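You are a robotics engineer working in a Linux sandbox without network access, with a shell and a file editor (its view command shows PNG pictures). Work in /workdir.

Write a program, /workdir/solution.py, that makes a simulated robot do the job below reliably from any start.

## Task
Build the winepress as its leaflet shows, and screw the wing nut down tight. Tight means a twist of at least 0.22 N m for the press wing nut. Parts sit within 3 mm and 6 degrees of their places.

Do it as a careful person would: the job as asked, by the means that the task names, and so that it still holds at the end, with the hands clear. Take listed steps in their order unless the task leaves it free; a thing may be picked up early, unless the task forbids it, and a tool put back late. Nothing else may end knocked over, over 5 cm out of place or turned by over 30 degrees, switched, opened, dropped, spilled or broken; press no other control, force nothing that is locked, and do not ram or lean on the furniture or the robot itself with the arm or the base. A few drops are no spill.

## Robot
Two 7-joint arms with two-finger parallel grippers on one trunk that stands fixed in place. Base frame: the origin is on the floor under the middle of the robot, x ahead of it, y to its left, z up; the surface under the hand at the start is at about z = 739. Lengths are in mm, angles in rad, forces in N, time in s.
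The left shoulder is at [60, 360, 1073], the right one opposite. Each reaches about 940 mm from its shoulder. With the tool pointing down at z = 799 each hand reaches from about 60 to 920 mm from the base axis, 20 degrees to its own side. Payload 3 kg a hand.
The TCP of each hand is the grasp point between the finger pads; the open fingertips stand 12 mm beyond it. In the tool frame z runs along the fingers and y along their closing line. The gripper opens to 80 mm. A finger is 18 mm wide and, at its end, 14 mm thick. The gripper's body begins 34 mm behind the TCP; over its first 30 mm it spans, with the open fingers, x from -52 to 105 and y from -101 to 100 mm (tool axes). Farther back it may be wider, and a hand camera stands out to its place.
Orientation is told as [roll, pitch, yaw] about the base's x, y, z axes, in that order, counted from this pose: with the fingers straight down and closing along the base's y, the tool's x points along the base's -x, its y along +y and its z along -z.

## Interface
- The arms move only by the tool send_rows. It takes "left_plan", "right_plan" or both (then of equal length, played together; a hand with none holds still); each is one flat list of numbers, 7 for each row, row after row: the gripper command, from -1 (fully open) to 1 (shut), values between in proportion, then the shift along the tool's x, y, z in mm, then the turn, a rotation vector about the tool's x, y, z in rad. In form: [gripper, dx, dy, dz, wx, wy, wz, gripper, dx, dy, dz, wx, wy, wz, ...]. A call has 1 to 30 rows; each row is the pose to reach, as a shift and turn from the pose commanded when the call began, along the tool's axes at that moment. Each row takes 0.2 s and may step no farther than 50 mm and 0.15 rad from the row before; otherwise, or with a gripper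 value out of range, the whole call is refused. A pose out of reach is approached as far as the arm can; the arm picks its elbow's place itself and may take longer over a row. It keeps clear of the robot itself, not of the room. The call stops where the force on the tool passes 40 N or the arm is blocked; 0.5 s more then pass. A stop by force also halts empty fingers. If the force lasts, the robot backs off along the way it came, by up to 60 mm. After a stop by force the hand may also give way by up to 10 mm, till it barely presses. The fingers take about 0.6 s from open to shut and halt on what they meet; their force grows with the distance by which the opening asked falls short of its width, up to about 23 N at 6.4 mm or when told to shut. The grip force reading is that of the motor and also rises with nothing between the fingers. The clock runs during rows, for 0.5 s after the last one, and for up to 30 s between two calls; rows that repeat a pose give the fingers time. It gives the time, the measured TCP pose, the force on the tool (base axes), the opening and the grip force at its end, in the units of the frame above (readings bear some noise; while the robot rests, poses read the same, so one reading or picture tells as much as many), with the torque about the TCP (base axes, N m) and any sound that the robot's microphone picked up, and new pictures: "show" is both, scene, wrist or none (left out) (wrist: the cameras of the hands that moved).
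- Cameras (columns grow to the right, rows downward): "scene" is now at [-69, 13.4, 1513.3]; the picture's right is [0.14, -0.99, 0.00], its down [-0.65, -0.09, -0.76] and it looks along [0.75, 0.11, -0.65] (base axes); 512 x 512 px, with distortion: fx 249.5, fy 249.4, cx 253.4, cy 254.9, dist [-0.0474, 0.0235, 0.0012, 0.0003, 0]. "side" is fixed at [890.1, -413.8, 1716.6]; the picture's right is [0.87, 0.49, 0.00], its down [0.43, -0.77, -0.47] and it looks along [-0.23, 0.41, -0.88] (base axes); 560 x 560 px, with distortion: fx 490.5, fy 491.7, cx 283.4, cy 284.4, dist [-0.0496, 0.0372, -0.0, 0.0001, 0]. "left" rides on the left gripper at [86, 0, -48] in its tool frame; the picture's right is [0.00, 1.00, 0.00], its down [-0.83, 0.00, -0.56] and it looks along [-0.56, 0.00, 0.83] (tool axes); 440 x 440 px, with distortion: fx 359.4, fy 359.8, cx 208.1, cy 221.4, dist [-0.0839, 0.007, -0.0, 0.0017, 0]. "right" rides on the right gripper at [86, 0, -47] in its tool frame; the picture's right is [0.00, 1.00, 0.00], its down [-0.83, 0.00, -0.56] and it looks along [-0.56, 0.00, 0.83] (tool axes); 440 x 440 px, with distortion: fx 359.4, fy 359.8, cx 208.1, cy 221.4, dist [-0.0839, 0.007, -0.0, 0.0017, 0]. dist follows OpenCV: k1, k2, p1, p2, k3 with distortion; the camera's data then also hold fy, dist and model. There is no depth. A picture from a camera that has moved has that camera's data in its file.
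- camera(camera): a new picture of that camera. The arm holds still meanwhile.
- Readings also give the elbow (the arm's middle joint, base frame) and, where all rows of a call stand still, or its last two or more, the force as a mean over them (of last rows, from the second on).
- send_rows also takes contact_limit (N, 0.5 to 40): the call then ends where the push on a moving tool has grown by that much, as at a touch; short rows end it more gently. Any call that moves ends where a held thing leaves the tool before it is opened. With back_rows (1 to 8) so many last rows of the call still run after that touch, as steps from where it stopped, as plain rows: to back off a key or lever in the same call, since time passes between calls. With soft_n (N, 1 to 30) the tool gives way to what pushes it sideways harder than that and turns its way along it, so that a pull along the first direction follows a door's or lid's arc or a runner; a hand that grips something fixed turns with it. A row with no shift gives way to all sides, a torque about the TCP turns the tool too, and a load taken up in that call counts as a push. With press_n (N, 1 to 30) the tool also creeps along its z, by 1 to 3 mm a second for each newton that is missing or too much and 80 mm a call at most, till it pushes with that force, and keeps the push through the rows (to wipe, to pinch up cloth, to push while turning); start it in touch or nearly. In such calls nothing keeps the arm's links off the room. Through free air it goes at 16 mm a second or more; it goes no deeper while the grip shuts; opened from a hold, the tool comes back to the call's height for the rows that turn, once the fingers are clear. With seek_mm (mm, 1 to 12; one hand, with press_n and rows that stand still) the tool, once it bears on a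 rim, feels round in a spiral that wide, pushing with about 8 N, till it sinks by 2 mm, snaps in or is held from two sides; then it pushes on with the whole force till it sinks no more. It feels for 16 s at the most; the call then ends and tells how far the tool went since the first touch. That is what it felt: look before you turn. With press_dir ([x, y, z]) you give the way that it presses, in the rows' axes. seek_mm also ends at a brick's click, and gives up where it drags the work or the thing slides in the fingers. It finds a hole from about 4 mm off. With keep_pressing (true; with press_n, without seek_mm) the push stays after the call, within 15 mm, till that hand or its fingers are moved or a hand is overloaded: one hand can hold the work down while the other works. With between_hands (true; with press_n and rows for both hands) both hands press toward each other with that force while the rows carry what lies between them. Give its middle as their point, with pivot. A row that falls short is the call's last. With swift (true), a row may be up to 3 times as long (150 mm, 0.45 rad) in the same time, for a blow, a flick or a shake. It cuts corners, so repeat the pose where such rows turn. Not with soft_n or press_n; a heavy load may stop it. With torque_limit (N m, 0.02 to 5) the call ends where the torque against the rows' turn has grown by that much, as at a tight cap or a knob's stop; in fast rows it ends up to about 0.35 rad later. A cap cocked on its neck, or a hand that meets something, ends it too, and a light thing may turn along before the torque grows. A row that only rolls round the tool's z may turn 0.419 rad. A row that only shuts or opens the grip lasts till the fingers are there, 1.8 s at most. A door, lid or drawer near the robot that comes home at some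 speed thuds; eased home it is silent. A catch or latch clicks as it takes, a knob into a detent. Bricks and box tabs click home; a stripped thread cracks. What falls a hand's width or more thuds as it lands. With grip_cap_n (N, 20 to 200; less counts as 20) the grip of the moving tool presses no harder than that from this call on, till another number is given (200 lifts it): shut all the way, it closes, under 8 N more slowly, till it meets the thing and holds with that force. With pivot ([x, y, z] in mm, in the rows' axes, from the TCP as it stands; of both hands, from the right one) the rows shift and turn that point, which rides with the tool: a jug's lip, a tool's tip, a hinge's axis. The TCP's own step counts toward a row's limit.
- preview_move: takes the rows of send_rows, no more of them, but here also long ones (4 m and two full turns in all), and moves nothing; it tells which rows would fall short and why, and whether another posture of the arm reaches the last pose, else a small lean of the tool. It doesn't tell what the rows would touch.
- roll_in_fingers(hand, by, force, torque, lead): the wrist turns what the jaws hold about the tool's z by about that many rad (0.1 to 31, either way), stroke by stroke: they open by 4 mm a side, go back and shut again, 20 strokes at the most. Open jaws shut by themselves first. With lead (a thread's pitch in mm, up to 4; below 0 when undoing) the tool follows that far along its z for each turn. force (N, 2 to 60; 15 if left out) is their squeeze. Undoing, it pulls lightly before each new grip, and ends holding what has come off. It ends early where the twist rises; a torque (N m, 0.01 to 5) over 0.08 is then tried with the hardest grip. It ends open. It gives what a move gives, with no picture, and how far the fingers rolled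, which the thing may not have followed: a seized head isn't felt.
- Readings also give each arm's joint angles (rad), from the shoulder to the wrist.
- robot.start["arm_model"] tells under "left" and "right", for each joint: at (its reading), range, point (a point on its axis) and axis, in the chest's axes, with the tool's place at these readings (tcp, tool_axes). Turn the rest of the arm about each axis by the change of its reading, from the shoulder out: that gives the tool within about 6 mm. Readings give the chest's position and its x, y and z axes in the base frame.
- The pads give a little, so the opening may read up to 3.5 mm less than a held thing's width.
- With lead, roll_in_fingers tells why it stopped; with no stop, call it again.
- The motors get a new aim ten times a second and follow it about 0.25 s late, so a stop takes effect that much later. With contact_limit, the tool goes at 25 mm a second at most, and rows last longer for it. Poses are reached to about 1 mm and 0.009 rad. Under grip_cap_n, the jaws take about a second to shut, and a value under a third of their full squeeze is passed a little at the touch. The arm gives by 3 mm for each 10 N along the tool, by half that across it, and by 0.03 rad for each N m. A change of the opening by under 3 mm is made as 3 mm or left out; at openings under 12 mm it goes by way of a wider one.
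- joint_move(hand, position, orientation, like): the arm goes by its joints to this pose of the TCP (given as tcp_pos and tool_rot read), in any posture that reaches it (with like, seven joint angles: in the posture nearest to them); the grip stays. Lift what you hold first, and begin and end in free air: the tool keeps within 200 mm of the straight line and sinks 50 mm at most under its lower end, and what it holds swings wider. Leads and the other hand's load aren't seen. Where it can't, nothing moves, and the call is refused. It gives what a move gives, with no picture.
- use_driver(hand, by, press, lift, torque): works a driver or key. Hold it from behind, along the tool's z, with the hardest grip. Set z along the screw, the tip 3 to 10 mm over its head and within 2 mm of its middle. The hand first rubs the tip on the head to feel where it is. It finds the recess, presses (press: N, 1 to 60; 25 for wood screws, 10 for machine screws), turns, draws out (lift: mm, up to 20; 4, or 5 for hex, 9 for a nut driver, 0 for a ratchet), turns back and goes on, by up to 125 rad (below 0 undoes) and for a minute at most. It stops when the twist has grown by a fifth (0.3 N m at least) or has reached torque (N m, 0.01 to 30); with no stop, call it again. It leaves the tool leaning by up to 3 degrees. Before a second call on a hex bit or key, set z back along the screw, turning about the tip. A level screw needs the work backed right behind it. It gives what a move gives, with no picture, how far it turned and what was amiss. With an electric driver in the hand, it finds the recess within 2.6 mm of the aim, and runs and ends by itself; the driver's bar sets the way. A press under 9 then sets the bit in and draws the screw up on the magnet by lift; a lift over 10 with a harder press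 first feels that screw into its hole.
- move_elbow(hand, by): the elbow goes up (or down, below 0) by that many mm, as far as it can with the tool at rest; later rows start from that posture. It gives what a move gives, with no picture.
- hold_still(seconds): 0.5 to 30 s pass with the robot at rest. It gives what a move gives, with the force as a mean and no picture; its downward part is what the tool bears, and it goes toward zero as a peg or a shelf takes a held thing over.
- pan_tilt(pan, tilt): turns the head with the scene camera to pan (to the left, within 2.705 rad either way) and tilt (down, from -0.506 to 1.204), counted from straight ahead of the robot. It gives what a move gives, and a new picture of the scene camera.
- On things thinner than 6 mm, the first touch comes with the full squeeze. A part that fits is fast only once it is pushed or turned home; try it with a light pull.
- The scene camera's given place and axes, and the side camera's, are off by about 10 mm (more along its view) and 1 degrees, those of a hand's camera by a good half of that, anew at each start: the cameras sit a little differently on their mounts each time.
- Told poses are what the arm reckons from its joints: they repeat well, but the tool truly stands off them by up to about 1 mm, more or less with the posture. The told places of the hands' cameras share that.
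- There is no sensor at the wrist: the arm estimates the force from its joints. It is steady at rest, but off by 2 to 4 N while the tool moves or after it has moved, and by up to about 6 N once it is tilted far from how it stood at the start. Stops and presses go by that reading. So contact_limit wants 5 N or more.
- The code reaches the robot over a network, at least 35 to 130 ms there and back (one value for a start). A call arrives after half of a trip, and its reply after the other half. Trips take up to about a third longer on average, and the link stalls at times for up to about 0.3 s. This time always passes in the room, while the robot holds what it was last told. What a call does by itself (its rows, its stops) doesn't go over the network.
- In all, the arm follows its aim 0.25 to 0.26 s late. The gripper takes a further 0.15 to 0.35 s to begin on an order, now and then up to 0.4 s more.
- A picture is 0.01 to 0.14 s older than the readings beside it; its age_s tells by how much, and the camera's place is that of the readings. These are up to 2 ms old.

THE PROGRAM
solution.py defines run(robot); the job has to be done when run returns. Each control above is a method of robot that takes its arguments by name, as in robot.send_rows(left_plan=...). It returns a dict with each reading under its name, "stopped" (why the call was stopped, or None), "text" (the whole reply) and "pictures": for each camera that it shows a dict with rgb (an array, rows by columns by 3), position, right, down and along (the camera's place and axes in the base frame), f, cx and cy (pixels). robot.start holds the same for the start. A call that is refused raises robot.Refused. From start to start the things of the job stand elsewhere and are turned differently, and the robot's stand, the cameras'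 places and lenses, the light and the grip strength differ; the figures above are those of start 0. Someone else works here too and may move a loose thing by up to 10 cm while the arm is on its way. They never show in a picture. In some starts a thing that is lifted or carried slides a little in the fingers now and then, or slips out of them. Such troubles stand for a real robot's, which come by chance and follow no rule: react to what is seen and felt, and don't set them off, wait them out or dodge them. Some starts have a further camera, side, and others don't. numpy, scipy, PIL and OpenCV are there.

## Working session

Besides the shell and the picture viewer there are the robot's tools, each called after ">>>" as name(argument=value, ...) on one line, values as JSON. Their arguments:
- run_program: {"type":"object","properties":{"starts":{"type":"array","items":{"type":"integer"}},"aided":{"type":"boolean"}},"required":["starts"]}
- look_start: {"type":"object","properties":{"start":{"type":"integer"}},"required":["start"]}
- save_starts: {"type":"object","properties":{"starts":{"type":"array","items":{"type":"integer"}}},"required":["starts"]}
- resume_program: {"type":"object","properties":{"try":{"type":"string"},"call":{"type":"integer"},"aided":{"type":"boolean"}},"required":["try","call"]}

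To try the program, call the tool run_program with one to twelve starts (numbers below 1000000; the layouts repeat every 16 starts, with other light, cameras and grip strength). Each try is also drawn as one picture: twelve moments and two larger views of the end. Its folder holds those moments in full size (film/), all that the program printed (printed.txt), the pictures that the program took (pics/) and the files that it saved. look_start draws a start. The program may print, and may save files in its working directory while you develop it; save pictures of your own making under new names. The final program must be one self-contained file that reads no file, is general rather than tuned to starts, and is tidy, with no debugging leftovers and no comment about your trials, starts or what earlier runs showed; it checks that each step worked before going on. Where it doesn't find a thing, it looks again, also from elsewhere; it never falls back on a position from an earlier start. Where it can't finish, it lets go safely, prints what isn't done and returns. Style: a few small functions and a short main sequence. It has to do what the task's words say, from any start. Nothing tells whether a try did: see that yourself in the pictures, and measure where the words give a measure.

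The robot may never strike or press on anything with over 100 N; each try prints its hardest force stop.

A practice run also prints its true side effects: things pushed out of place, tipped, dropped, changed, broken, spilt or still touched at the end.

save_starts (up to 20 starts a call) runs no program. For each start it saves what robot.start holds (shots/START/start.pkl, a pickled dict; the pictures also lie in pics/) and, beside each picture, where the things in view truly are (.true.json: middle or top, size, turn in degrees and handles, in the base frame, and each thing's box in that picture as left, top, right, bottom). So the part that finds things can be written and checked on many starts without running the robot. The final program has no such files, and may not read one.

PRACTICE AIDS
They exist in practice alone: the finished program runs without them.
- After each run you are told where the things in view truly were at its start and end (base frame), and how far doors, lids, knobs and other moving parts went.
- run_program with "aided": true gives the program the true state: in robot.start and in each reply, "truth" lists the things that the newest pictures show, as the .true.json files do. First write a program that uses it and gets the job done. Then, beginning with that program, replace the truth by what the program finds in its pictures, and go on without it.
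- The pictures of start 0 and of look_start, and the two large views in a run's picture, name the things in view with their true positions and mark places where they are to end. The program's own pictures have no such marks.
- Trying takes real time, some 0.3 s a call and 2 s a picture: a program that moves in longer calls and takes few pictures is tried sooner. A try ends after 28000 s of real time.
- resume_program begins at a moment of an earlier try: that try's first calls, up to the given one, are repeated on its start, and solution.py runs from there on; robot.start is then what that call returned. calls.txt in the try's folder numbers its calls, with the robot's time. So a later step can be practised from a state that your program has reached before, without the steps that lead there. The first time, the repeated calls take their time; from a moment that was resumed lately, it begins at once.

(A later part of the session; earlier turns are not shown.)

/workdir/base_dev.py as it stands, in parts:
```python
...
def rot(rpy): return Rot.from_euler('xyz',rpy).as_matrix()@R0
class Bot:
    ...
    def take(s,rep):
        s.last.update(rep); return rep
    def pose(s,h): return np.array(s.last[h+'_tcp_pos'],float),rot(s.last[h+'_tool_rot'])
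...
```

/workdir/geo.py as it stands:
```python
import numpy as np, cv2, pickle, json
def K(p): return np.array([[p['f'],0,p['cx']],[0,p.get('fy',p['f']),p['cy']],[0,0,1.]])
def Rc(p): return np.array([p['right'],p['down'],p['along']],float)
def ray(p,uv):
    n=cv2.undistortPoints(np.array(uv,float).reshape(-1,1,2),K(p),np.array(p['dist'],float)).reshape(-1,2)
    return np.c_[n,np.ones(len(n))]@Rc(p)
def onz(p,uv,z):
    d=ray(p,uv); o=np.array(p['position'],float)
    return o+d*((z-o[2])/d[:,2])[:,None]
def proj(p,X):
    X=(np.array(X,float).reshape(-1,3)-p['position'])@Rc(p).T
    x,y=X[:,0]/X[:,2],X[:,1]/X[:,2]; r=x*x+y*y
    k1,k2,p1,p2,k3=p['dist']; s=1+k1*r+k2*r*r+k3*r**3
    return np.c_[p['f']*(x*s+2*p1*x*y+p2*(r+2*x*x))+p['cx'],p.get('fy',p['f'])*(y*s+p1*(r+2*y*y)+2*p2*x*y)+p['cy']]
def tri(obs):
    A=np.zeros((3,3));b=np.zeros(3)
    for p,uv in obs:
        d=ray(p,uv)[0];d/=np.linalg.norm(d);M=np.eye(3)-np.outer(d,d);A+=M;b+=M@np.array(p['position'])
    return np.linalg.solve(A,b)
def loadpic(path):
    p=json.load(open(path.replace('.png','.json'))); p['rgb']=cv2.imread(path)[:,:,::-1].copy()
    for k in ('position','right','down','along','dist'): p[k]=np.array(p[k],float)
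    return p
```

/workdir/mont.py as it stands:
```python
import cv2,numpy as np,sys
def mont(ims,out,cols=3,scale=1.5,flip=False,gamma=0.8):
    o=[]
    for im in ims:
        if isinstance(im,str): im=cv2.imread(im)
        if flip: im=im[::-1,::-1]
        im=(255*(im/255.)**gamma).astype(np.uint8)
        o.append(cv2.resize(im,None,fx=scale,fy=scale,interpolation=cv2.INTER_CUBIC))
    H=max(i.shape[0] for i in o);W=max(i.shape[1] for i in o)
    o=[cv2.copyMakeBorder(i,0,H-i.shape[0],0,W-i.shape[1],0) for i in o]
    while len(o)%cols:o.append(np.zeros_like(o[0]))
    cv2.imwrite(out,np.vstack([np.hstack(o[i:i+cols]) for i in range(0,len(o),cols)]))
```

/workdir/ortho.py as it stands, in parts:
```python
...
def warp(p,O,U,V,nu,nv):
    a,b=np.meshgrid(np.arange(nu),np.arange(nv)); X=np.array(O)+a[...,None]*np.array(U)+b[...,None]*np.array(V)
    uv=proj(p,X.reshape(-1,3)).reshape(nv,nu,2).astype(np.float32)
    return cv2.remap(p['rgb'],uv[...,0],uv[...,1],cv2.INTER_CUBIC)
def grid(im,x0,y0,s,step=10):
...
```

>>> run_program(starts=[16,17,18,19], aided=true)

```text
start 16: the program ran to its end; ended at 20 s after 15 calls; force stops 0; side effects: none; picture: runs/004_start16/film.png
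truly, at the start (base frame, mm): press stave middle [698.0, 258.0, 798.0], turned 0.0 degrees; press stave middle [748.0, 258.0, 798.0], turned 0.0 degrees; press stave middle [798.0, 257.0, 798.0], turned 0.0 degrees; press stave middle [848.0, 257.0, 798.0], turned 0.0 degrees; press stave middle [898.0, 256.0, 798.0], turned 0.0 degrees; press stave middle [615.0, -104.0, 798.0], turned 4.0 degrees; press stave middle [665.0, -100.0, 798.0], turned 4.0 degrees; press stave middle [715.0, -97.0, 798.0], turned 4.0 degrees; press stave middle [765.0, -94.0, 798.0], turned 4.0 degrees; press stave middle [815.0, -91.0, 798.0], turned 4.0 degrees; press hoop middle [721.0, 433.0, 747.0], turned -22.0 degrees; half moon board middle [560.0, -244.0, 756.0], turned -89.0 degrees; half moon board middle [661.0, -220.0, 756.0], turned -77.0 degrees; notched press block middle [771.0, -175.0, 754.0], turned 3.0 degrees; notched press block middle [806.0, -223.0, 754.0], turned 8.0 degrees; notched press block middle [807.0, -278.0, 754.0], turned -12.0 degrees
truly, at the end (base frame, mm): press stave middle [698.0, 258.0, 798.0], turned 0.0 degrees; press stave middle [748.0, 258.0, 798.0], turned 0.0 degrees; press stave middle [798.0, 257.0, 798.0], turned 0.0 degrees; press stave middle [848.0, 257.0, 798.0], turned 0.0 degrees; press stave middle [898.0, 256.0, 798.0], turned 0.0 degrees; press stave middle [615.0, -104.0, 798.0], turned 4.0 degrees; press stave middle [665.0, -100.0, 798.0], turned 4.0 degrees; press stave middle [715.0, -97.0, 798.0], turned 4.0 degrees; press stave middle [765.0, -94.0, 798.0], turned 4.0 degrees; press stave middle [815.0, -91.0, 798.0], turned 4.0 degrees; press hoop middle [721.0, 433.0, 747.0], turned -22.0 degrees; half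 moon board middle [560.0, -244.0, 756.0], turned -89.0 degrees; half moon board middle [661.0, -220.0, 756.0], turned -77.0 degrees; notched press block middle [771.0, -175.0, 754.0], turned 3.0 degrees; notched press block middle [806.0, -223.0, 754.0], turned 8.0 degrees; notched press block middle [807.0, -278.0, 754.0], turned -12.0 degrees

start 17: the program ran to its end; ended at 19 s after 15 calls; force stops 0; side effects: none; picture: runs/004_start17/film.png
truly, at the start (base frame, mm): press stave middle [611.0, 275.0, 798.0], turned -7.0 degrees; press stave middle [661.0, 269.0, 798.0], turned -7.0 degrees; press stave middle [710.0, 263.0, 798.0], turned -7.0 degrees; press stave middle [760.0, 257.0, 798.0], turned -7.0 degrees; press stave middle [810.0, 251.0, 798.0], turned -7.0 degrees; press stave middle [678.0, -82.0, 798.0], turned 7.0 degrees; press stave middle [728.0, -76.0, 798.0], turned 7.0 degrees; press stave middle [778.0, -70.0, 798.0], turned 7.0 degrees; press stave middle [827.0, -63.0, 798.0], turned 7.0 degrees; press stave middle [877.0, -57.0, 798.0], turned 7.0 degrees; press hoop middle [694.0, 479.0, 747.0], turned 1.0 degrees; half moon board middle [603.0, -160.0, 756.0], turned -86.0 degrees; half moon board middle [689.0, -208.0, 756.0], turned -104.0 degrees; notched press block middle [806.0, -159.0, 754.0], turned 9.0 degrees; notched press block middle [799.0, -220.0, 754.0], turned -7.0 degrees; notched press block middle [793.0, -271.0, 754.0], turned 8.0 degrees
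truly, at the end (base frame, mm): press stave middle [611.0, 275.0, 798.0], turned -7.0 degrees; press stave middle [661.0, 269.0, 798.0], turned -7.0 degrees; press stave middle [710.0, 263.0, 798.0], turned -7.0 degrees; press stave middle [760.0, 257.0, 798.0], turned -7.0 degrees; press stave middle [810.0, 251.0, 798.0], turned -7.0 degrees; press stave middle [678.0, -82.0, 798.0], turned 7.0 degrees; press stave middle [728.0, -76.0, 798.0], turned 7.0 degrees; press stave middle [778.0, -70.0, 798.0], turned 7.0 degrees; press stave middle [827.0, -63.0, 798.0], turned 7.0 degrees; press stave middle [877.0, -57.0, 798.0], turned 7.0 degrees; press hoop middle [694.0, 479.0, 747.0], turned 1.0 degrees; half moon board middle [603.0, -160.0, 756.0], turned -86.0 degrees; half moon board middle [689.0, -208.0, 756.0], turned -104.0 degrees; notched press block middle [806.0, -159.0, 754.0], turned 9.0 degrees; notched press block middle [799.0, -220.0, 754.0], turned -7.0 degrees; notched press block middle [793.0, -271.0, 754.0], turned 8.0 degrees

start 18: the program ran to its end; ended at 28 s after 27 calls; force stops 0; side effects: none; picture: runs/004_start18/film.png
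truly, at the start (base frame, mm): press stave middle [576.0, 301.0, 798.0], turned 3.0 degrees; press stave middle [626.0, 304.0, 798.0], turned 3.0 degrees; press stave middle [676.0, 306.0, 798.0], turned 3.0 degrees; press stave middle [726.0, 309.0, 798.0], turned 3.0 degrees; press stave middle [776.0, 311.0, 798.0], turned 3.0 degrees; press stave middle [665.0, -55.0, 798.0], turned -3.0 degrees; press stave middle [715.0, -58.0, 798.0], turned -3.0 degrees; press stave middle [765.0, -60.0, 798.0], turned -3.0 degrees; press stave middle [815.0, -63.0, 798.0], turned -3.0 degrees; press stave middle [864.0, -65.0, 798.0], turned -3.0 degrees; press hoop middle [641.0, 454.0, 747.0], turned -5.0 degrees; half moon board middle [573.0, -188.0, 756.0], turned -108.0 degrees; half moon board middle [701.0, -248.0, 756.0], turned -87.0 degrees; notched press block middle [830.0, -167.0, 754.0], turned -22.0 degrees; notched press block middle [791.0, -231.0, 754.0], turned -5.0 degrees; notched press block middle [799.0, -286.0, 754.0], turned -4.0 degrees
truly, at the end (base frame, mm): press stave middle [576.0, 301.0, 798.0], turned 3.0 degrees; press stave middle [626.0, 304.0, 798.0], turned 3.0 degrees; press stave middle [676.0, 306.0, 798.0], turned 3.0 degrees; press stave middle [726.0, 309.0, 798.0], turned 3.0 degrees; press stave middle [776.0, 311.0, 798.0], turned 3.0 degrees; press stave middle [665.0, -55.0, 798.0], turned -3.0 degrees; press stave middle [715.0, -58.0, 798.0], turned -3.0 degrees; press stave middle [765.0, -60.0, 798.0], turned -3.0 degrees; press stave middle [815.0, -63.0, 798.0], turned -3.0 degrees; press stave middle [864.0, -65.0, 798.0], turned -3.0 degrees; press hoop middle [641.0, 454.0, 747.0], turned -5.0 degrees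; half moon board middle [573.0, -188.0, 756.0], turned -108.0 degrees; half moon board middle [701.0, -248.0, 756.0], turned -87.0 degrees; notched press block middle [830.0, -167.0, 754.0], turned -22.0 degrees; notched press block middle [791.0, -231.0, 754.0], turned -5.0 degrees; notched press block middle [799.0, -286.0, 754.0], turned -4.0 degrees
(array([-0.5,  0.6,  0.9]), array([-0.002, -0.003, -0.   ]))
(array([-0.3,  0.4,  0.9]), array([-0.002, -0.005, -0.001]))
(array([-0.4,  0.4,  0.9]), array([-0.002, -0.005, -0.001]))
(array([-0. ,  0.2,  0.2]), array([ 0.007,  0.003, -0.   ]))
(array([ 0.3, -0.1, -1.3]), array([-0.001,  0.005, -0.002]))
(array([ 0.4, -0.2,  0.7]), array([-0.002, -0.003,  0.008]))

(array([-1.4,  0.3, -0.6]), array([ 0.   , -0.005,  0.002]))
(array([-1.5,  0.2, -0.6]), array([-0.004, -0.003,  0.001]))
(array([-1.5,  0.2, -0.7]), array([-0.004, -0.003,  0.001]))
(array([0.4, 0. , 0.7]), array([ 0.007, -0.003, -0.009]))
(array([ 0.6,  0.2, -0.7]), array([-0.004,  0.006,  0.001]))
(array([-0.2, -0.4,  0.1]), array([-0.003, -0.004,  0.001]))

(array([0.1, 0.1, 0.8]), array([ 0.003, -0.   , -0.003]))
(array([0.1, 0.2, 1.1]), array([ 0.003, -0.   , -0.004]))
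(array([0.1, 0.2, 1.1]), array([ 0.003, -0.   , -0.004]))
(array([ 0.1,  0.4, -0.5]), array([-0.005, -0.002,  0.004]))
(array([ 0.1, -0.7, -0.1]), array([ 0.004, -0.   , -0.005]))
(array([-0.1,  0.8,  0.6]), array([-0.005, -0.002,  0.005]))

start 19: the program ran to its end; ended at 34 s after 27 calls; force stops 0; side effects: none; picture: runs/004_start19/film.png
truly, at the start (base frame, mm): press stave middle [655.0, 284.0, 798.0], turned 1.0 degrees; press stave middle [705.0, 285.0, 798.0], turned 1.0 degrees; press stave middle [755.0, 286.0, 798.0], turned 1.0 degrees; press stave middle [805.0, 287.0, 798.0], turned 1.0 degrees; press stave middle [855.0, 288.0, 798.0], turned 1.0 degrees; press stave middle [608.0, -103.0, 798.0], turned 1.0 degrees; press stave middle [658.0, -102.0, 798.0], turned 1.0 degrees; press stave middle [708.0, -101.0, 798.0], turned 1.0 degrees; press stave middle [758.0, -101.0, 798.0], turned 1.0 degrees; press stave middle [808.0, -100.0, 798.0], turned 1.0 degrees; press hoop middle [660.0, 479.0, 747.0], turned -6.0 degrees; half moon board middle [571.0, -254.0, 756.0], turned -77.0 degrees; half moon board middle [674.0, -238.0, 756.0], turned -92.0 degrees; notched press block middle [825.0, -166.0, 754.0], turned 7.0 degrees; notched press block middle [804.0, -225.0, 754.0], turned -7.0 degrees; notched press block middle [783.0, -274.0, 754.0], turned -12.0 degrees
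truly, at the end (base frame, mm): press stave middle [655.0, 284.0, 798.0], turned 1.0 degrees; press stave middle [705.0, 285.0, 798.0], turned 1.0 degrees; press stave middle [755.0, 286.0, 798.0], turned 1.0 degrees; press stave middle [805.0, 287.0, 798.0], turned 1.0 degrees; press stave middle [855.0, 288.0, 798.0], turned 1.0 degrees; press stave middle [608.0, -103.0, 798.0], turned 1.0 degrees; press stave middle [658.0, -102.0, 798.0], turned 1.0 degrees; press stave middle [708.0, -101.0, 798.0], turned 1.0 degrees; press stave middle [758.0, -101.0, 798.0], turned 1.0 degrees; press stave middle [808.0, -100.0, 798.0], turned 1.0 degrees; press hoop middle [660.0, 479.0, 747.0], turned -6.0 degrees; half moon board middle [571.0, -254.0, 756.0], turned -77.0 degrees; half moon board middle [674.0, -238.0, 756.0], turned -92.0 degrees; notched press block middle [825.0, -166.0, 754.0], turned 7.0 degrees; notched press block middle [804.0, -225.0, 754.0], turned -7.0 degrees; notched press block middle [783.0, -274.0, 754.0], turned -12.0 degrees
(array([ 0.4, -0.8, -1. ]), array([-0.   , -0.   , -0.002]))
(array([ 0.2, -0.5, -0.3]), array([-0.   , -0.002, -0.002]))
(array([ 0.2, -0.5, -0.3]), array([-0.   , -0.002, -0.002]))
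(array([ 0.2, -0.5, -0.3]), array([-0.   , -0.002, -0.002]))
(array([1. , 0.3, 0. ]), array([0.005, 0.004, 0.006]))
(array([-0.4,  0.4,  0. ]), array([-0.005,  0.004, -0.004]))

(array([ 0.7,  1.1, -0.8]), array([0.003, 0.002, 0.003]))
(array([ 0.7,  1.1, -0.8]), array([0.003, 0.002, 0.003]))
(array([ 0.7,  1.1, -0.8]), array([0.003, 0.002, 0.003]))
(array([-0.1, -1.4,  0.1]), array([0.003, 0.002, 0.003]))
(array([ 0.5,  0.6, -0.8]), array([-0.002, -0.005, -0.004]))
(array([-0.4, -0.7,  0.3]), array([-0.002, -0.005, -0.004]))

(array([-0.8, -1. ,  0.6]), array([-0.003, -0.003, -0.002]))
(array([-1.1, -1.7,  0.6]), array([-0.003, -0.003, -0.002]))
(array([-1.1, -1.7,  0.6]), array([-0.003, -0.003, -0.002]))
(array([ 0.6,  1.3, -0.2]), array([ 0.005, -0.003,  0.006]))
(array([ 0.2,  0.6, -0.2]), array([-0.005,  0.005, -0.002]))
(array([-0. ,  0.3, -0.2]), array([ 0.005, -0.002, -0.001]))
```

```bash
cd /workdir; cp base_dev.py solution.py; cat >> solution.py <<'EOF'
def run(robot):
    b=Bot(robot); h='left'
    C=[*b.pose(h)]
    def go(p,R=None,step=45,turn=.14,tail=0,**kw):
        p0,Q0=C; R=Q0 if R is None else R; p=np.array(p,float)
        w=Rot.from_matrix(Q0.T@R).as_rotvec(); n=max(1,int(np.ceil(max(np.linalg.norm(p-p0)/step,np.linalg.norm(w)/turn))))
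        rows=[[-1,*(Q0.T@(p-p0)*min(i,n)/n),*(w*min(i,n)/n)] for i in range(1,n+1+tail)]
        r=b.take(robot.send_rows(left_plan=[float(v) for x in rows for v in x],**kw)); C[:]=p,R
        return r
    def err(tag):
        q,Q=b.pose(h); print(tag,*np.round(q-C[0],1),'|',*np.round(1000*Rot.from_matrix(Q@C[1].T).as_rotvec()).astype(int),'|',*b.last['left_force'],'t',b.last['t'])
    go([500,400,1100],rot([0,0,0]))
    for P,rpy in (([720,140,1040],[0,0,-1.0]),([790,300,1000],[0,-.3,0])):
        P=np.array(P,float)
        go(P,rot(rpy)); err('arr')
        for i in range(2): go(P,tail=4); err('same')
        for i in range(1,5): go(P-[0,0,5*i],step=1.25); err('slow')
        go(P); err('up')
        for i in range(1,5): go(P-[0,0,5*i],step=1.25); err('slow')
        go(P); err('up')
        for i in range(1,4): go(P-[0,0,10*i],step=2,contact_limit=6); err('cl')
        for i in range(1,5): go(P-[0,0,30]+[.4*i,0,0]); err('x')
        for i in range(3,-1,-1): go(P-[0,0,30]+[.4*i,0,0]); err('x')
        go(P)
    print(b.last['text'])
EOF
```

```text
(no output)
```

>>> run_program(starts=[0])

```text
start 0: the program ran to its end; ended at 63 s after 51 calls; force stops 0; side effects: none; picture: runs/005_start0/film.png
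truly, at the start (base frame, mm): press stave middle [698.0, 258.0, 798.0], turned 0.0 degrees; press stave middle [748.0, 258.0, 798.0], turned 0.0 degrees; press stave middle [798.0, 257.0, 798.0], turned 0.0 degrees; press stave middle [848.0, 257.0, 798.0], turned 0.0 degrees; press stave middle [898.0, 256.0, 798.0], turned 0.0 degrees; press stave middle [615.0, -104.0, 798.0], turned 4.0 degrees; press stave middle [665.0, -100.0, 798.0], turned 4.0 degrees; press stave middle [715.0, -97.0, 798.0], turned 4.0 degrees; press stave middle [765.0, -94.0, 798.0], turned 4.0 degrees; press stave middle [815.0, -91.0, 798.0], turned 4.0 degrees; press hoop middle [721.0, 433.0, 747.0], turned -22.0 degrees; half moon board middle [560.0, -244.0, 756.0], turned -89.0 degrees; half moon board middle [661.0, -220.0, 756.0], turned -77.0 degrees; notched press block middle [771.0, -175.0, 754.0], turned 3.0 degrees; notched press block middle [806.0, -223.0, 754.0], turned 8.0 degrees; notched press block middle [807.0, -278.0, 754.0], turned -12.0 degrees
truly, at the end (base frame, mm): press stave middle [698.0, 258.0, 798.0], turned 0.0 degrees; press stave middle [748.0, 258.0, 798.0], turned 0.0 degrees; press stave middle [798.0, 257.0, 798.0], turned 0.0 degrees; press stave middle [848.0, 257.0, 798.0], turned 0.0 degrees; press stave middle [898.0, 256.0, 798.0], turned 0.0 degrees; press stave middle [615.0, -104.0, 798.0], turned 4.0 degrees; press stave middle [665.0, -100.0, 798.0], turned 4.0 degrees; press stave middle [715.0, -97.0, 798.0], turned 4.0 degrees; press stave middle [765.0, -94.0, 798.0], turned 4.0 degrees; press stave middle [815.0, -91.0, 798.0], turned 4.0 degrees; press hoop middle [721.0, 433.0, 747.0], turned -22.0 degrees; half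 moon board middle [560.0, -244.0, 756.0], turned -89.0 degrees; half moon board middle [661.0, -220.0, 756.0], turned -77.0 degrees; notched press block middle [771.0, -175.0, 754.0], turned 3.0 degrees; notched press block middle [806.0, -223.0, 754.0], turned 8.0 degrees; notched press block middle [807.0, -278.0, 754.0], turned -12.0 degrees
7 t 21.6
cl 0.1 -0.5 -0.3 | 4 0 0 | 0.4 -0.3 -0.1 t 23.2
cl -0.4 -0.5 0.1 | 4 0 0 | 0.9 -1.6 1.6 t 24.8
cl 0.0 -0.7 0.1 | 4 0 0 | 0.9 -0.2 1.7 t 26.4
x -0.5 -0.7 0.2 | 4 0 0 | 0.8 -0.1 1.7 t 27.2
x 0.1 -0.5 0.1 | 4 0 0 | 2.4 1.3 0.6 t 27.9
x -0.3 -0.5 0.1 | 4 0 0 | 2.3 1.1 0.8 t 28.7
x -0.7 -0.5 0.1 | 4 0 0 | 2.2 1.3 0.7 t 29.5
x -0.3 -0.5 0.1 | 4 0 0 | 2.1 1.2 0.8 t 30.3
x 0.1 -0.5 0.1 | 4 0 0 | 2.3 1.3 0.7 t 31.1
x 0.5 -0.5 0.1 | 4 0 0 | 2.2 1.3 0.7 t 31.8
x -0.1 -0.8 0.1 | 4 0 0 | 0.5 -0.4 -0.2 t 32.6
arr -0.5 0.6 -0.6 | -2 -2 1 | 2.8 -0.1 1.0 t 35.7
same 0.0 -0.4 -0.5 | -2 -2 -3 | 1.3 -0.1 0.7 t 37.2
same 0.0 -0.4 -0.5 | -2 -2 -3 | 1.3 -0.3 0.6 t 38.8
slow 0.2 -0.5 -0.5 | -2 -2 -3 | 0.9 -1.3 0.5 t 40.2
slow 0.1 -0.6 -0.3 | -2 -2 -3 | 0.8 -0.8 0.9 t 41.6
slow 0.2 -0.6 -0.2 | -2 -2 -3 | 1.7 -0.9 0.9 t 43.0
slow 0.8 -0.7 0.0 | -2 -2 -3 | 0.5 -1.4 0.3 t 44.3
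up 0.5 -0.6 -0.7 | -2 0 -3 | 1.2 0.0 -0.6 t 45.1
slow 0.2 -0.7 -0.4 | -2 -2 -3 | 0.8 -0.6 1.8 t 46.5
slow 0.5 -0.5 -0.5 | -2 -2 -3 | 1.0 -1.6 1.1 t 47.9
slow 0.1 -0.7 -0.5 | -2 -2 -3 | 1.7 -0.7 1.0 t 49.2
slow -0.1 -0.6 -0.3 | -2 -2 -3 | 1.0 -0.2 2.1 t 50.6
up 0.1 -0.7 -1.3 | -2 0 -3 | 1.8 1.0 -0.6 t 51.4
cl -0.1 -0.8 -0.4 | -2 -2 -3 | 1.0 0.4 1.7 t 53.0
cl 0.1 -0.1 -0.6 | -2 -2 -1 | -0.6 1.1 1.7 t 54.5
cl 0.1 -0.3 -0.8 | -2 -2 -3 | 0.6 -0.9 1.5 t 56.3
x -0.3 -0.3 -0.7 | -2 -2 -3 | 0.7 -1.0 1.4 t 57.0
x 0.3 -0.4 -0.5 | -2 -2 -3 | 1.3 0.3 0.8 t 57.8
x -0.1 -0.4 -0.5 | -2 -2 -3 | 1.3 0.2 0.8 t 58.6
x -0.5 -0.4 -0.5 | -2 -2 -3 | 1.3 0.3 0.7 t 59.4
x -0.1 -0.4 -0.5 | -2 -2 -3 | 1.3 0.4 0.8 t 60.1
x 0.3 -0.4 -0.5 | -2 -2 -3 | 1.4 0.3 0.8 t 60.9
x -0.4 -0.5 -0.5 | -2 -2 -3 | 2.2 0.5 1.7 t 61.7
x 0.1 -0.5 -0.6 | -2 -2 -3 | 2.3 0.6 1.7 t 62.5
t: 63.3
left_tcp_pos: [789.8, 299.6, 999.1]
left_tool_rot: [-0.002, -0.3, -0.002]
left_force: [1.6, 1.1, 1.2]
left_torque: [-0.22, 0.22, 0.08]
left_finger_gap: 80.0
left_grip_force: 0.1
left_joint angles: [0.166, 0.489, -0.091, 1.665, 0.028, 0.688, 0.072]
left_elbow: [279.1, 330.9, 1313.1]
right_tcp_pos: [592.2, -194.1, 1037.8]
right_tool_rot: [0.0, 0.0, 0.0]
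right_force: [-0.2, 1.3, -1.2]
right_torque: [0.04, 0.06, 0.01]
right_finger_gap: 80.0
right_grip_force: 0.1
right_joint angles: [0.215, 0.061, 0.089, 2.08, -0.007, 1.0, 0.305]
right_elbow: [158.1, -331.2, 1383.0]
left joints allow a turn about the tool's z of: [4.189, -2.443]
chest position: [0.1, 0.3, 1073.0]
chest axes: [[1.0, 0.0, -0.0002], [0.0, 1.0, -0.0001], [0.0002, 0.0001, 1.0]]
head pan, tilt: [0.14, 0.71]
```

```bash
cd /workdir
python3 -c "
from mont import *
import pickle
ims=[]
for s in (16,17,18,19):
    L=pickle.load(open(f'runs/004_start{s}/log.pkl','rb')); ims+=[L[i][2]['rgb'][:,:,::-1] for i in (0,1,3,2)]
mont(ims,'v/a.png',4,1,True,1)
"
```

```text
(no output)
```

View /workdir/v/a.png

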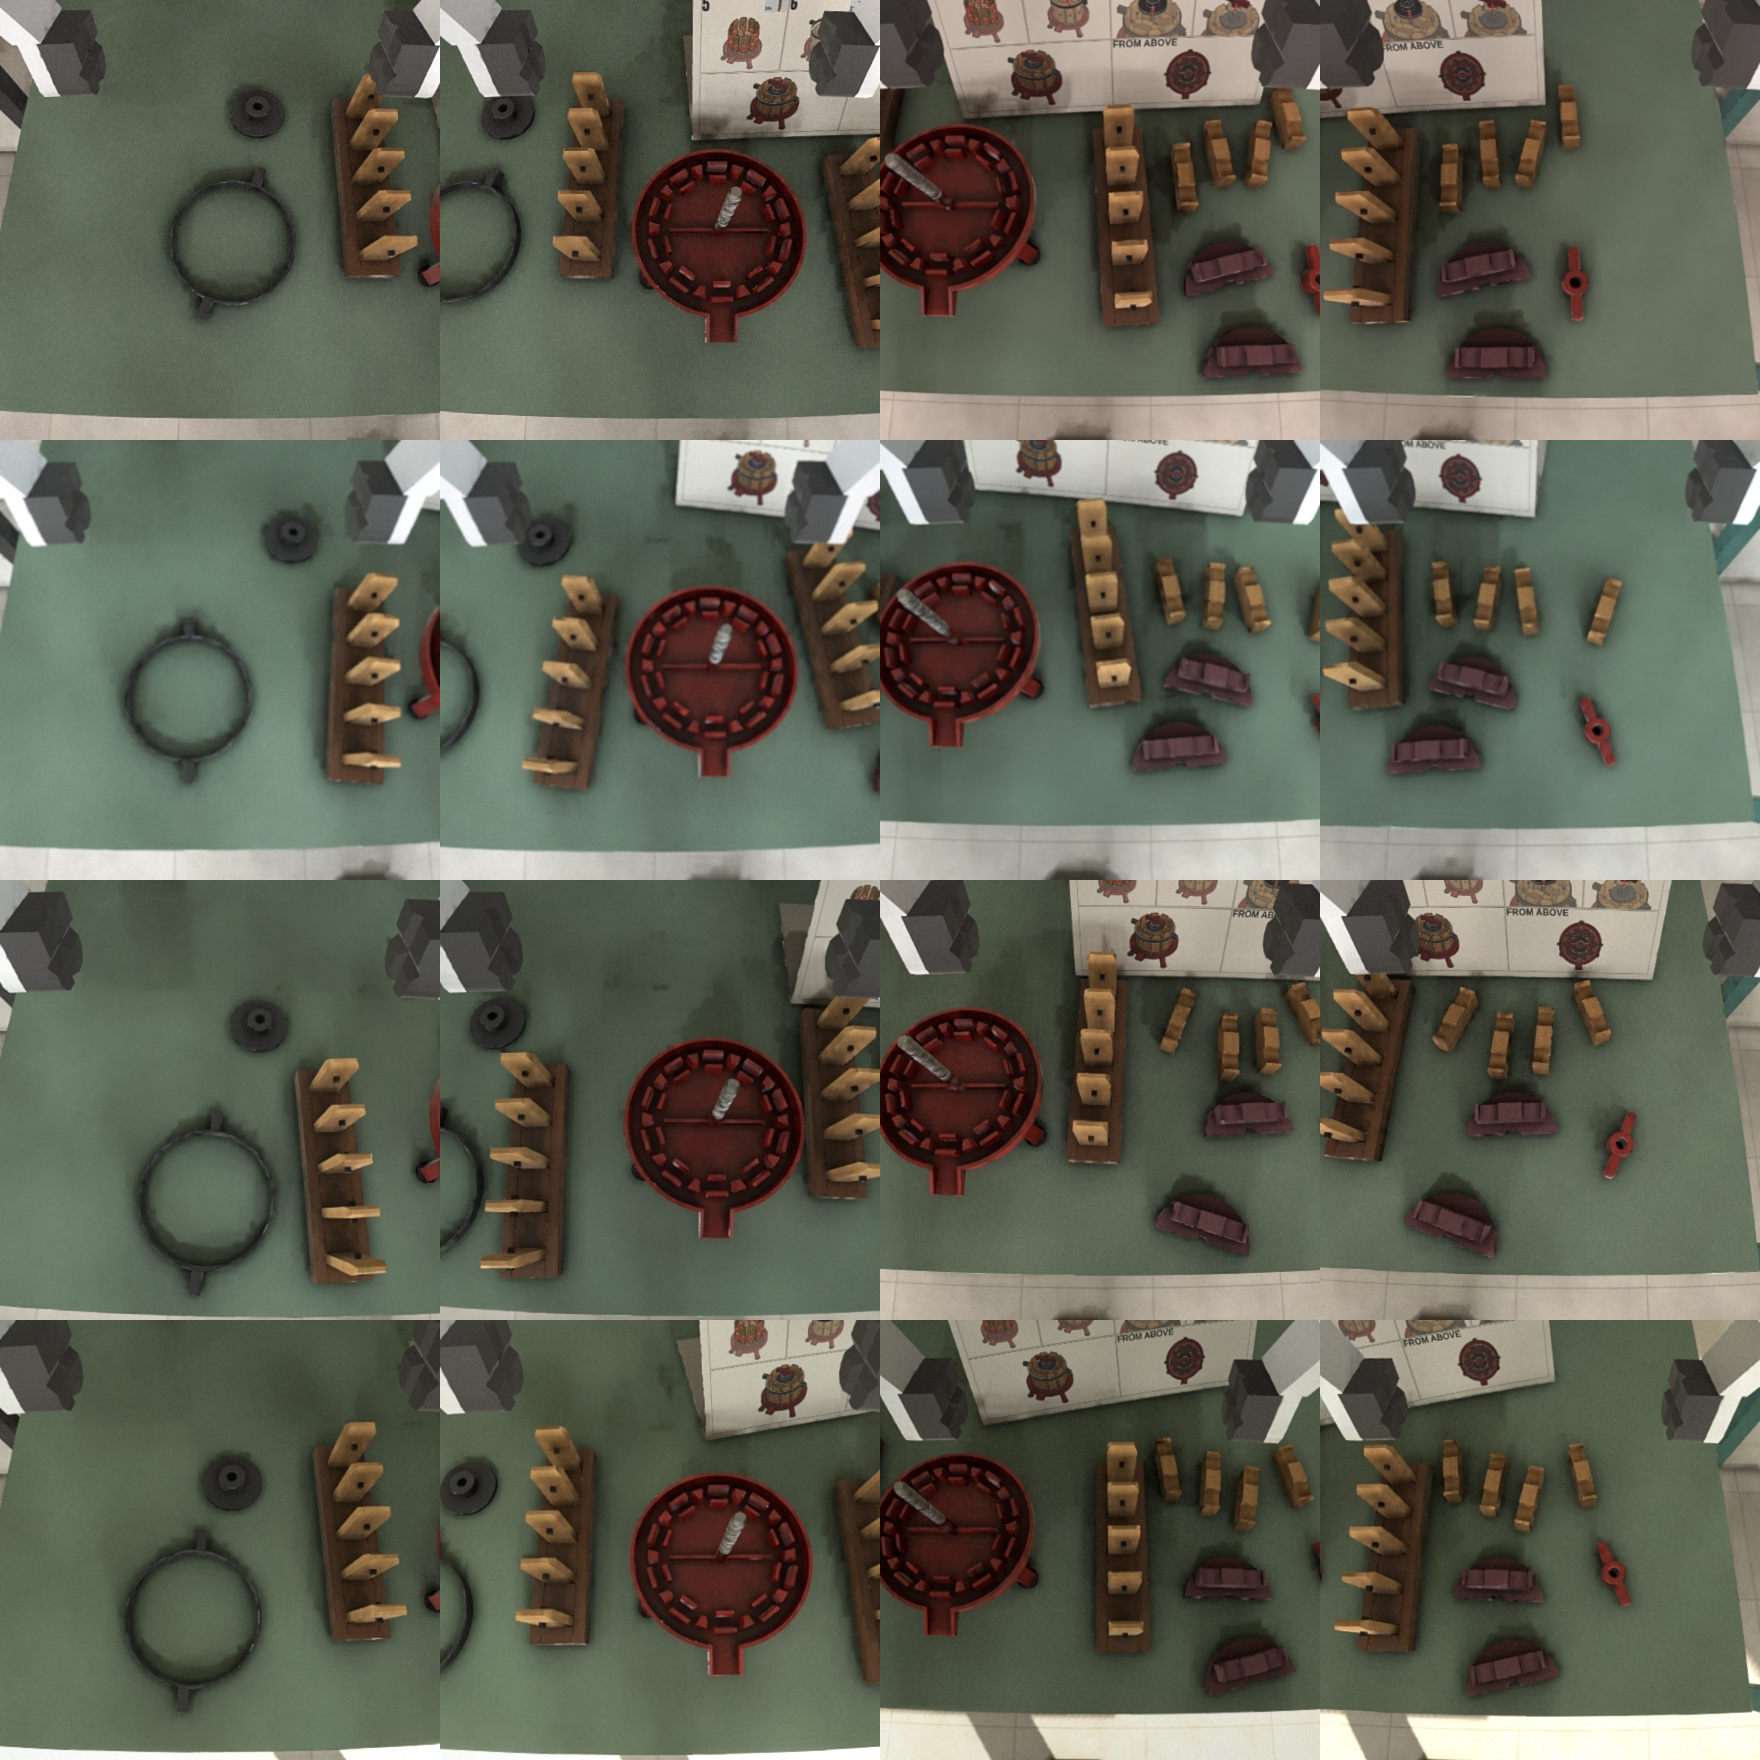

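>>> save_starts(starts=[100,101,102,103,104,105,106,107,108,109,110,111,112,113,114,115,116,117,118,119])

```text
shots/100: start.pkl, pics/000_scene.true.json, pics/000_right.true.json, pics/000_left.true.json, pics/000_side.true.json
shots/101: start.pkl, pics/000_scene.true.json, pics/000_right.true.json, pics/000_left.true.json, pics/000_side.true.json
shots/102: start.pkl, pics/000_scene.true.json, pics/000_right.true.json, pics/000_left.true.json, pics/000_side.true.json
shots/103: start.pkl, pics/000_scene.true.json, pics/000_right.true.json, pics/000_left.true.json, pics/000_side.true.json
shots/104: start.pkl, pics/000_scene.true.json, pics/000_right.true.json, pics/000_left.true.json, pics/000_side.true.json
shots/105: start.pkl, pics/000_scene.true.json, pics/000_right.true.json, pics/000_left.true.json, pics/000_side.true.json
shots/106: start.pkl, pics/000_scene.true.json, pics/000_right.true.json, pics/000_left.true.json, pics/000_side.true.json
shots/107: start.pkl, pics/000_scene.true.json, pics/000_right.true.json, pics/000_left.true.json, pics/000_side.true.json
shots/108: start.pkl, pics/000_scene.true.json, pics/000_right.true.json, pics/000_left.true.json, pics/000_side.true.json
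shots/109: start.pkl, pics/000_scene.true.json, pics/000_right.true.json, pics/000_left.true.json, pics/000_side.true.json
shots/110: start.pkl, pics/000_scene.true.json, pics/000_right.true.json, pics/000_left.true.json, pics/000_side.true.json
shots/111: start.pkl, pics/000_scene.true.json, pics/000_right.true.json, pics/000_left.true.json, pics/000_side.true.json
shots/112: start.pkl, pics/000_scene.true.json, pics/000_right.true.json, pics/000_left.true.json, pics/000_side.true.json
shots/113: start.pkl, pics/000_scene.true.json, pics/000_right.true.json, pics/000_left.true.json, pics/000_side.true.json
shots/114: start.pkl, pics/000_scene.true.json, pics/000_right.true.json, pics/000_left.true.json, pics/000_side.true.json
shots/115: start.pkl, pics/000_scene.true.json, pics/000_right.true.json, pics/000_left.true.json, pics/000_side.true.json
shots/116: start.pkl, pics/000_scene.true.json, pics/000_right.true.json, pics/000_left.true.json, pics/000_side.true.json
shots/117: start.pkl, pics/000_scene.true.json, pics/000_right.true.json, pics/000_left.true.json, pics/000_side.true.json
shots/118: start.pkl, pics/000_scene.true.json, pics/000_right.true.json, pics/000_left.true.json, pics/000_side.true.json
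shots/119: start.pkl, pics/000_scene.true.json, pics/000_right.true.json, pics/000_left.true.json, pics/000_side.true.json
```

```bash
cd /workdir; python3 -c "
from mont import *
import pickle,json
ims=[]
for s in range(100,120):
    d=pickle.load(open(f'shots/{s}/start.pkl','rb')); ims+=[d['pictures']['right']['rgb'][:,:,::-1]]
    t=json.load(open(f'shots/{s}/pics/000_right.true.json'))['things']
    print(s,d['left_tcp_pos'],d['left_tool_rot'],d['right_tcp_pos'],d['right_tool_rot'],d['pictures']['right']['f'],d['pictures']['left']['f'],[x['foot_top_z'][0] for x in t if 'hoop' in x['name']],d['chest position'], d['arm_model']['left']['point'][0])
mont(ims,'v/a.png',5,.7,True,1)
"
```

```text
100 [477.4, 217.1, 1022.0] [0.0, 0.0, 0.0] [617.3, -284.5, 1065.5] [0.0, 0.0, 0.0] 359.4 359.4 [739.0] [0.0, -0.0, 1073.1] [60.0, 360.0, 0.0]
101 [546.1, 276.0, 1128.0] [0.0, 0.0, 0.0] [570.2, -258.2, 1079.2] [0.0, 0.0, 0.0] 359.4 359.4 [739.0] [-0.1, 0.0, 1073.0] [60.0, 360.0, 0.0]
102 [519.1, 187.3, 1085.4] [0.0, 0.0, 0.0] [533.7, -279.5, 1063.6] [0.0, 0.0, 0.0] 359.4 359.4 [739.0] [-0.1, -0.0, 1072.9] [60.0, 360.0, 0.0]
103 [576.3, 216.7, 1079.2] [0.0, -0.002, 0.0] [547.5, -168.6, 1055.1] [0.0, 0.0, 0.0] 359.4 359.4 [739.0] [0.1, 0.0, 1073.1] [60.0, 360.0, 0.0]
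104 [622.8, 235.5, 1056.1] [0.0, 0.0, 0.0] [492.2, -197.9, 1106.2] [0.0, 0.0, 0.0] 359.4 359.4 [739.0] [-0.1, 0.0, 1072.9] [60.0, 360.0, 0.0]
105 [537.3, 245.6, 1037.3] [0.001, 0.0, 0.0] [528.8, -292.9, 1070.6] [0.0, 0.002, 0.0] 359.4 359.4 [739.0] [0.0, 0.1, 1073.0] [60.0, 360.0, 0.0]
106 [616.4, 219.6, 1087.2] [0.0, 0.002, 0.002] [593.2, -282.6, 1041.9] [0.0, 0.0, 0.0] 359.4 359.4 [739.0] [0.1, -0.0, 1073.0] [60.0, 360.0, 0.0]
107 [520.4, 264.5, 1080.5] [0.0, 0.0, 0.0] [554.2, -176.2, 1087.0] [0.0, 0.0, 0.0] 359.4 359.4 [739.0] [0.1, -0.2, 1072.9] [60.0, 360.0, 0.0]
108 [507.2, 156.3, 1039.3] [0.0, 0.002, 0.0] [634.0, -251.1, 1046.8] [0.0, 0.0, 0.0] 359.4 359.4 [739.0] [-0.2, -0.1, 1073.0] [60.0, 360.0, 0.0]
109 [551.5, 236.5, 1068.0] [0.0, -0.002, -0.002] [655.1, -233.7, 1107.3] [0.0, 0.0, 0.0] 359.4 359.4 [739.0] [0.1, -0.0, 1073.0] [60.0, 360.0, 0.0]
110 [584.6, 316.5, 1111.9] [0.002, 0.002, -0.002] [567.0, -174.1, 1073.5] [0.0, 0.0, 0.0] 359.4 359.4 [739.0] [-0.0, -0.1, 1073.1] [60.0, 360.0, 0.0]
111 [581.0, 263.3, 1113.9] [0.0, 0.0, 0.0] [559.9, -181.3, 1076.7] [0.0, 0.002, 0.002] 359.4 359.4 [739.0] [0.0, 0.1, 1072.9] [60.0, 360.0, 0.0]
112 [529.1, 229.1, 1108.7] [0.0, 0.0, 0.0] [574.4, -221.9, 1116.8] [0.0, 0.0, 0.0] 359.4 359.4 [739.0] [0.1, -0.1, 1072.9] [60.0, 360.0, 0.0]
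113 [637.6, 283.3, 1121.1] [0.0, 0.0, 0.0] [551.1, -217.3, 1123.2] [0.0, 0.0, 0.0] 359.4 359.4 [739.0] [-0.1, 0.0, 1073.0] [60.0, 360.0, 0.0]
114 [591.0, 270.7, 1059.6] [0.0, 0.0, -0.002] [499.1, -197.1, 1044.2] [0.0, 0.0, 0.0] 359.4 359.4 [739.0] [0.1, 0.2, 1073.0] [60.0, 360.0, 0.0]
115 [621.0, 256.4, 1067.5] [0.0, 0.0, 0.0] [473.4, -257.0, 1111.4] [0.0, 0.0, 0.0] 359.4 359.4 [739.0] [0.2, 0.1, 1072.9] [60.0, 360.0, 0.0]
116 [633.5, 212.5, 1071.3] [-0.002, 0.002, 0.002] [528.2, -237.0, 1035.3] [0.0, 0.0, 0.002] 359.4 359.4 [739.0] [-0.1, 0.1, 1073.0] [60.0, 360.0, 0.0]
117 [630.2, 272.1, 1112.3] [0.0, 0.0, 0.0] [543.2, -278.1, 1104.3] [0.002, -0.002, 0.0] 359.4 359.4 [739.0] [0.1, 0.2, 1073.1] [60.0, 360.0, 0.0]
118 [521.1, 186.3, 1098.4] [0.0, 0.0, -0.002] [543.3, -232.9, 1044.8] [0.0, 0.0, 0.0] 359.4 359.4 [739.0] [-0.0, 0.0, 1073.0] [60.0, 360.0, 0.0]
119 [575.8, 211.5, 1104.9] [0.0, 0.0, 0.0] [584.8, -298.8, 1097.4] [0.0, 0.0, 0.002] 359.4 359.4 [739.0] [0.1, -0.1, 1072.8] [60.0, 360.0, 0.0]
```

View /workdir/v/a.png

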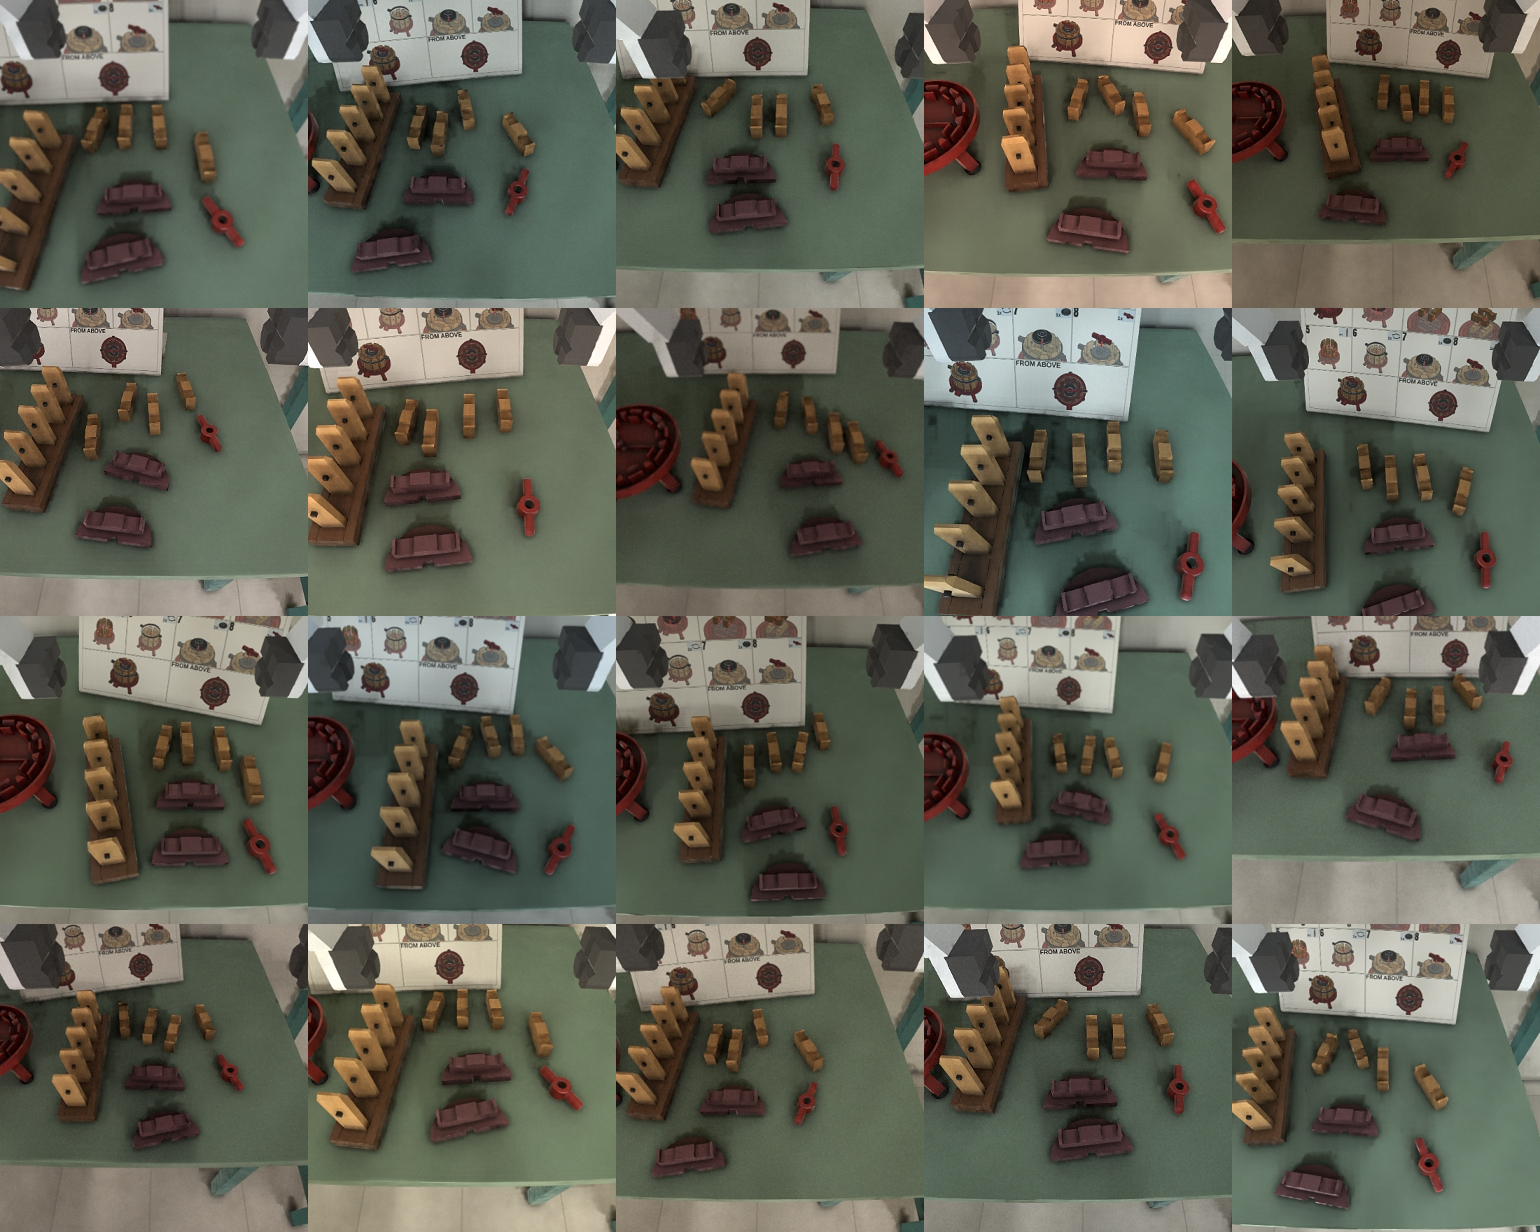

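```bash
cd /workdir
python3 -c "
from ortho import *
from base_dev import rot
ims=[]
for i,ax,off in ((35,1,0),(37,1,0),(36,0,0)):
    s=L[i][3];p=np.array(s['left_tcp_pos']);R=rot(s['left_tool_rot'])
    n=R[:,1-ax]; sg=np.sign(n@(L[i][2]['position']-p)); d=9 if ax==1 else 28
    print(s['left_finger_gap'])
    im=warp(L[i][2],p-R[:,ax]*45-R[:,2]*55+n*sg*d,R[:,ax]*.15,R[:,2]*.15,600,500)
    ims.append(grid(im,-45,-55,(.15,.15),5))
a=np.hstack(ims);ims=[]
for i,ax,d in ((35,1,15),(36,0,0)):
    s=L[i][3];p=np.array(s['left_tcp_pos']);R=rot(s['left_tool_rot'])
    n=R[:,1-ax]; sg=np.sign(n@(L[i][2]['position']-p))
    im=warp(L[i][2],p-R[:,ax]*135-R[:,2]*150+n*sg*d,R[:,ax]*.3,R[:,2]*.3,900,560)
    ims.append(grid(im,-135,-150,(.3,.3),10))
cv2.imwrite('v/a.png',np.vstack([a,np.hstack(ims)]))
"
```

```text
32.2
0.0
32.2
```

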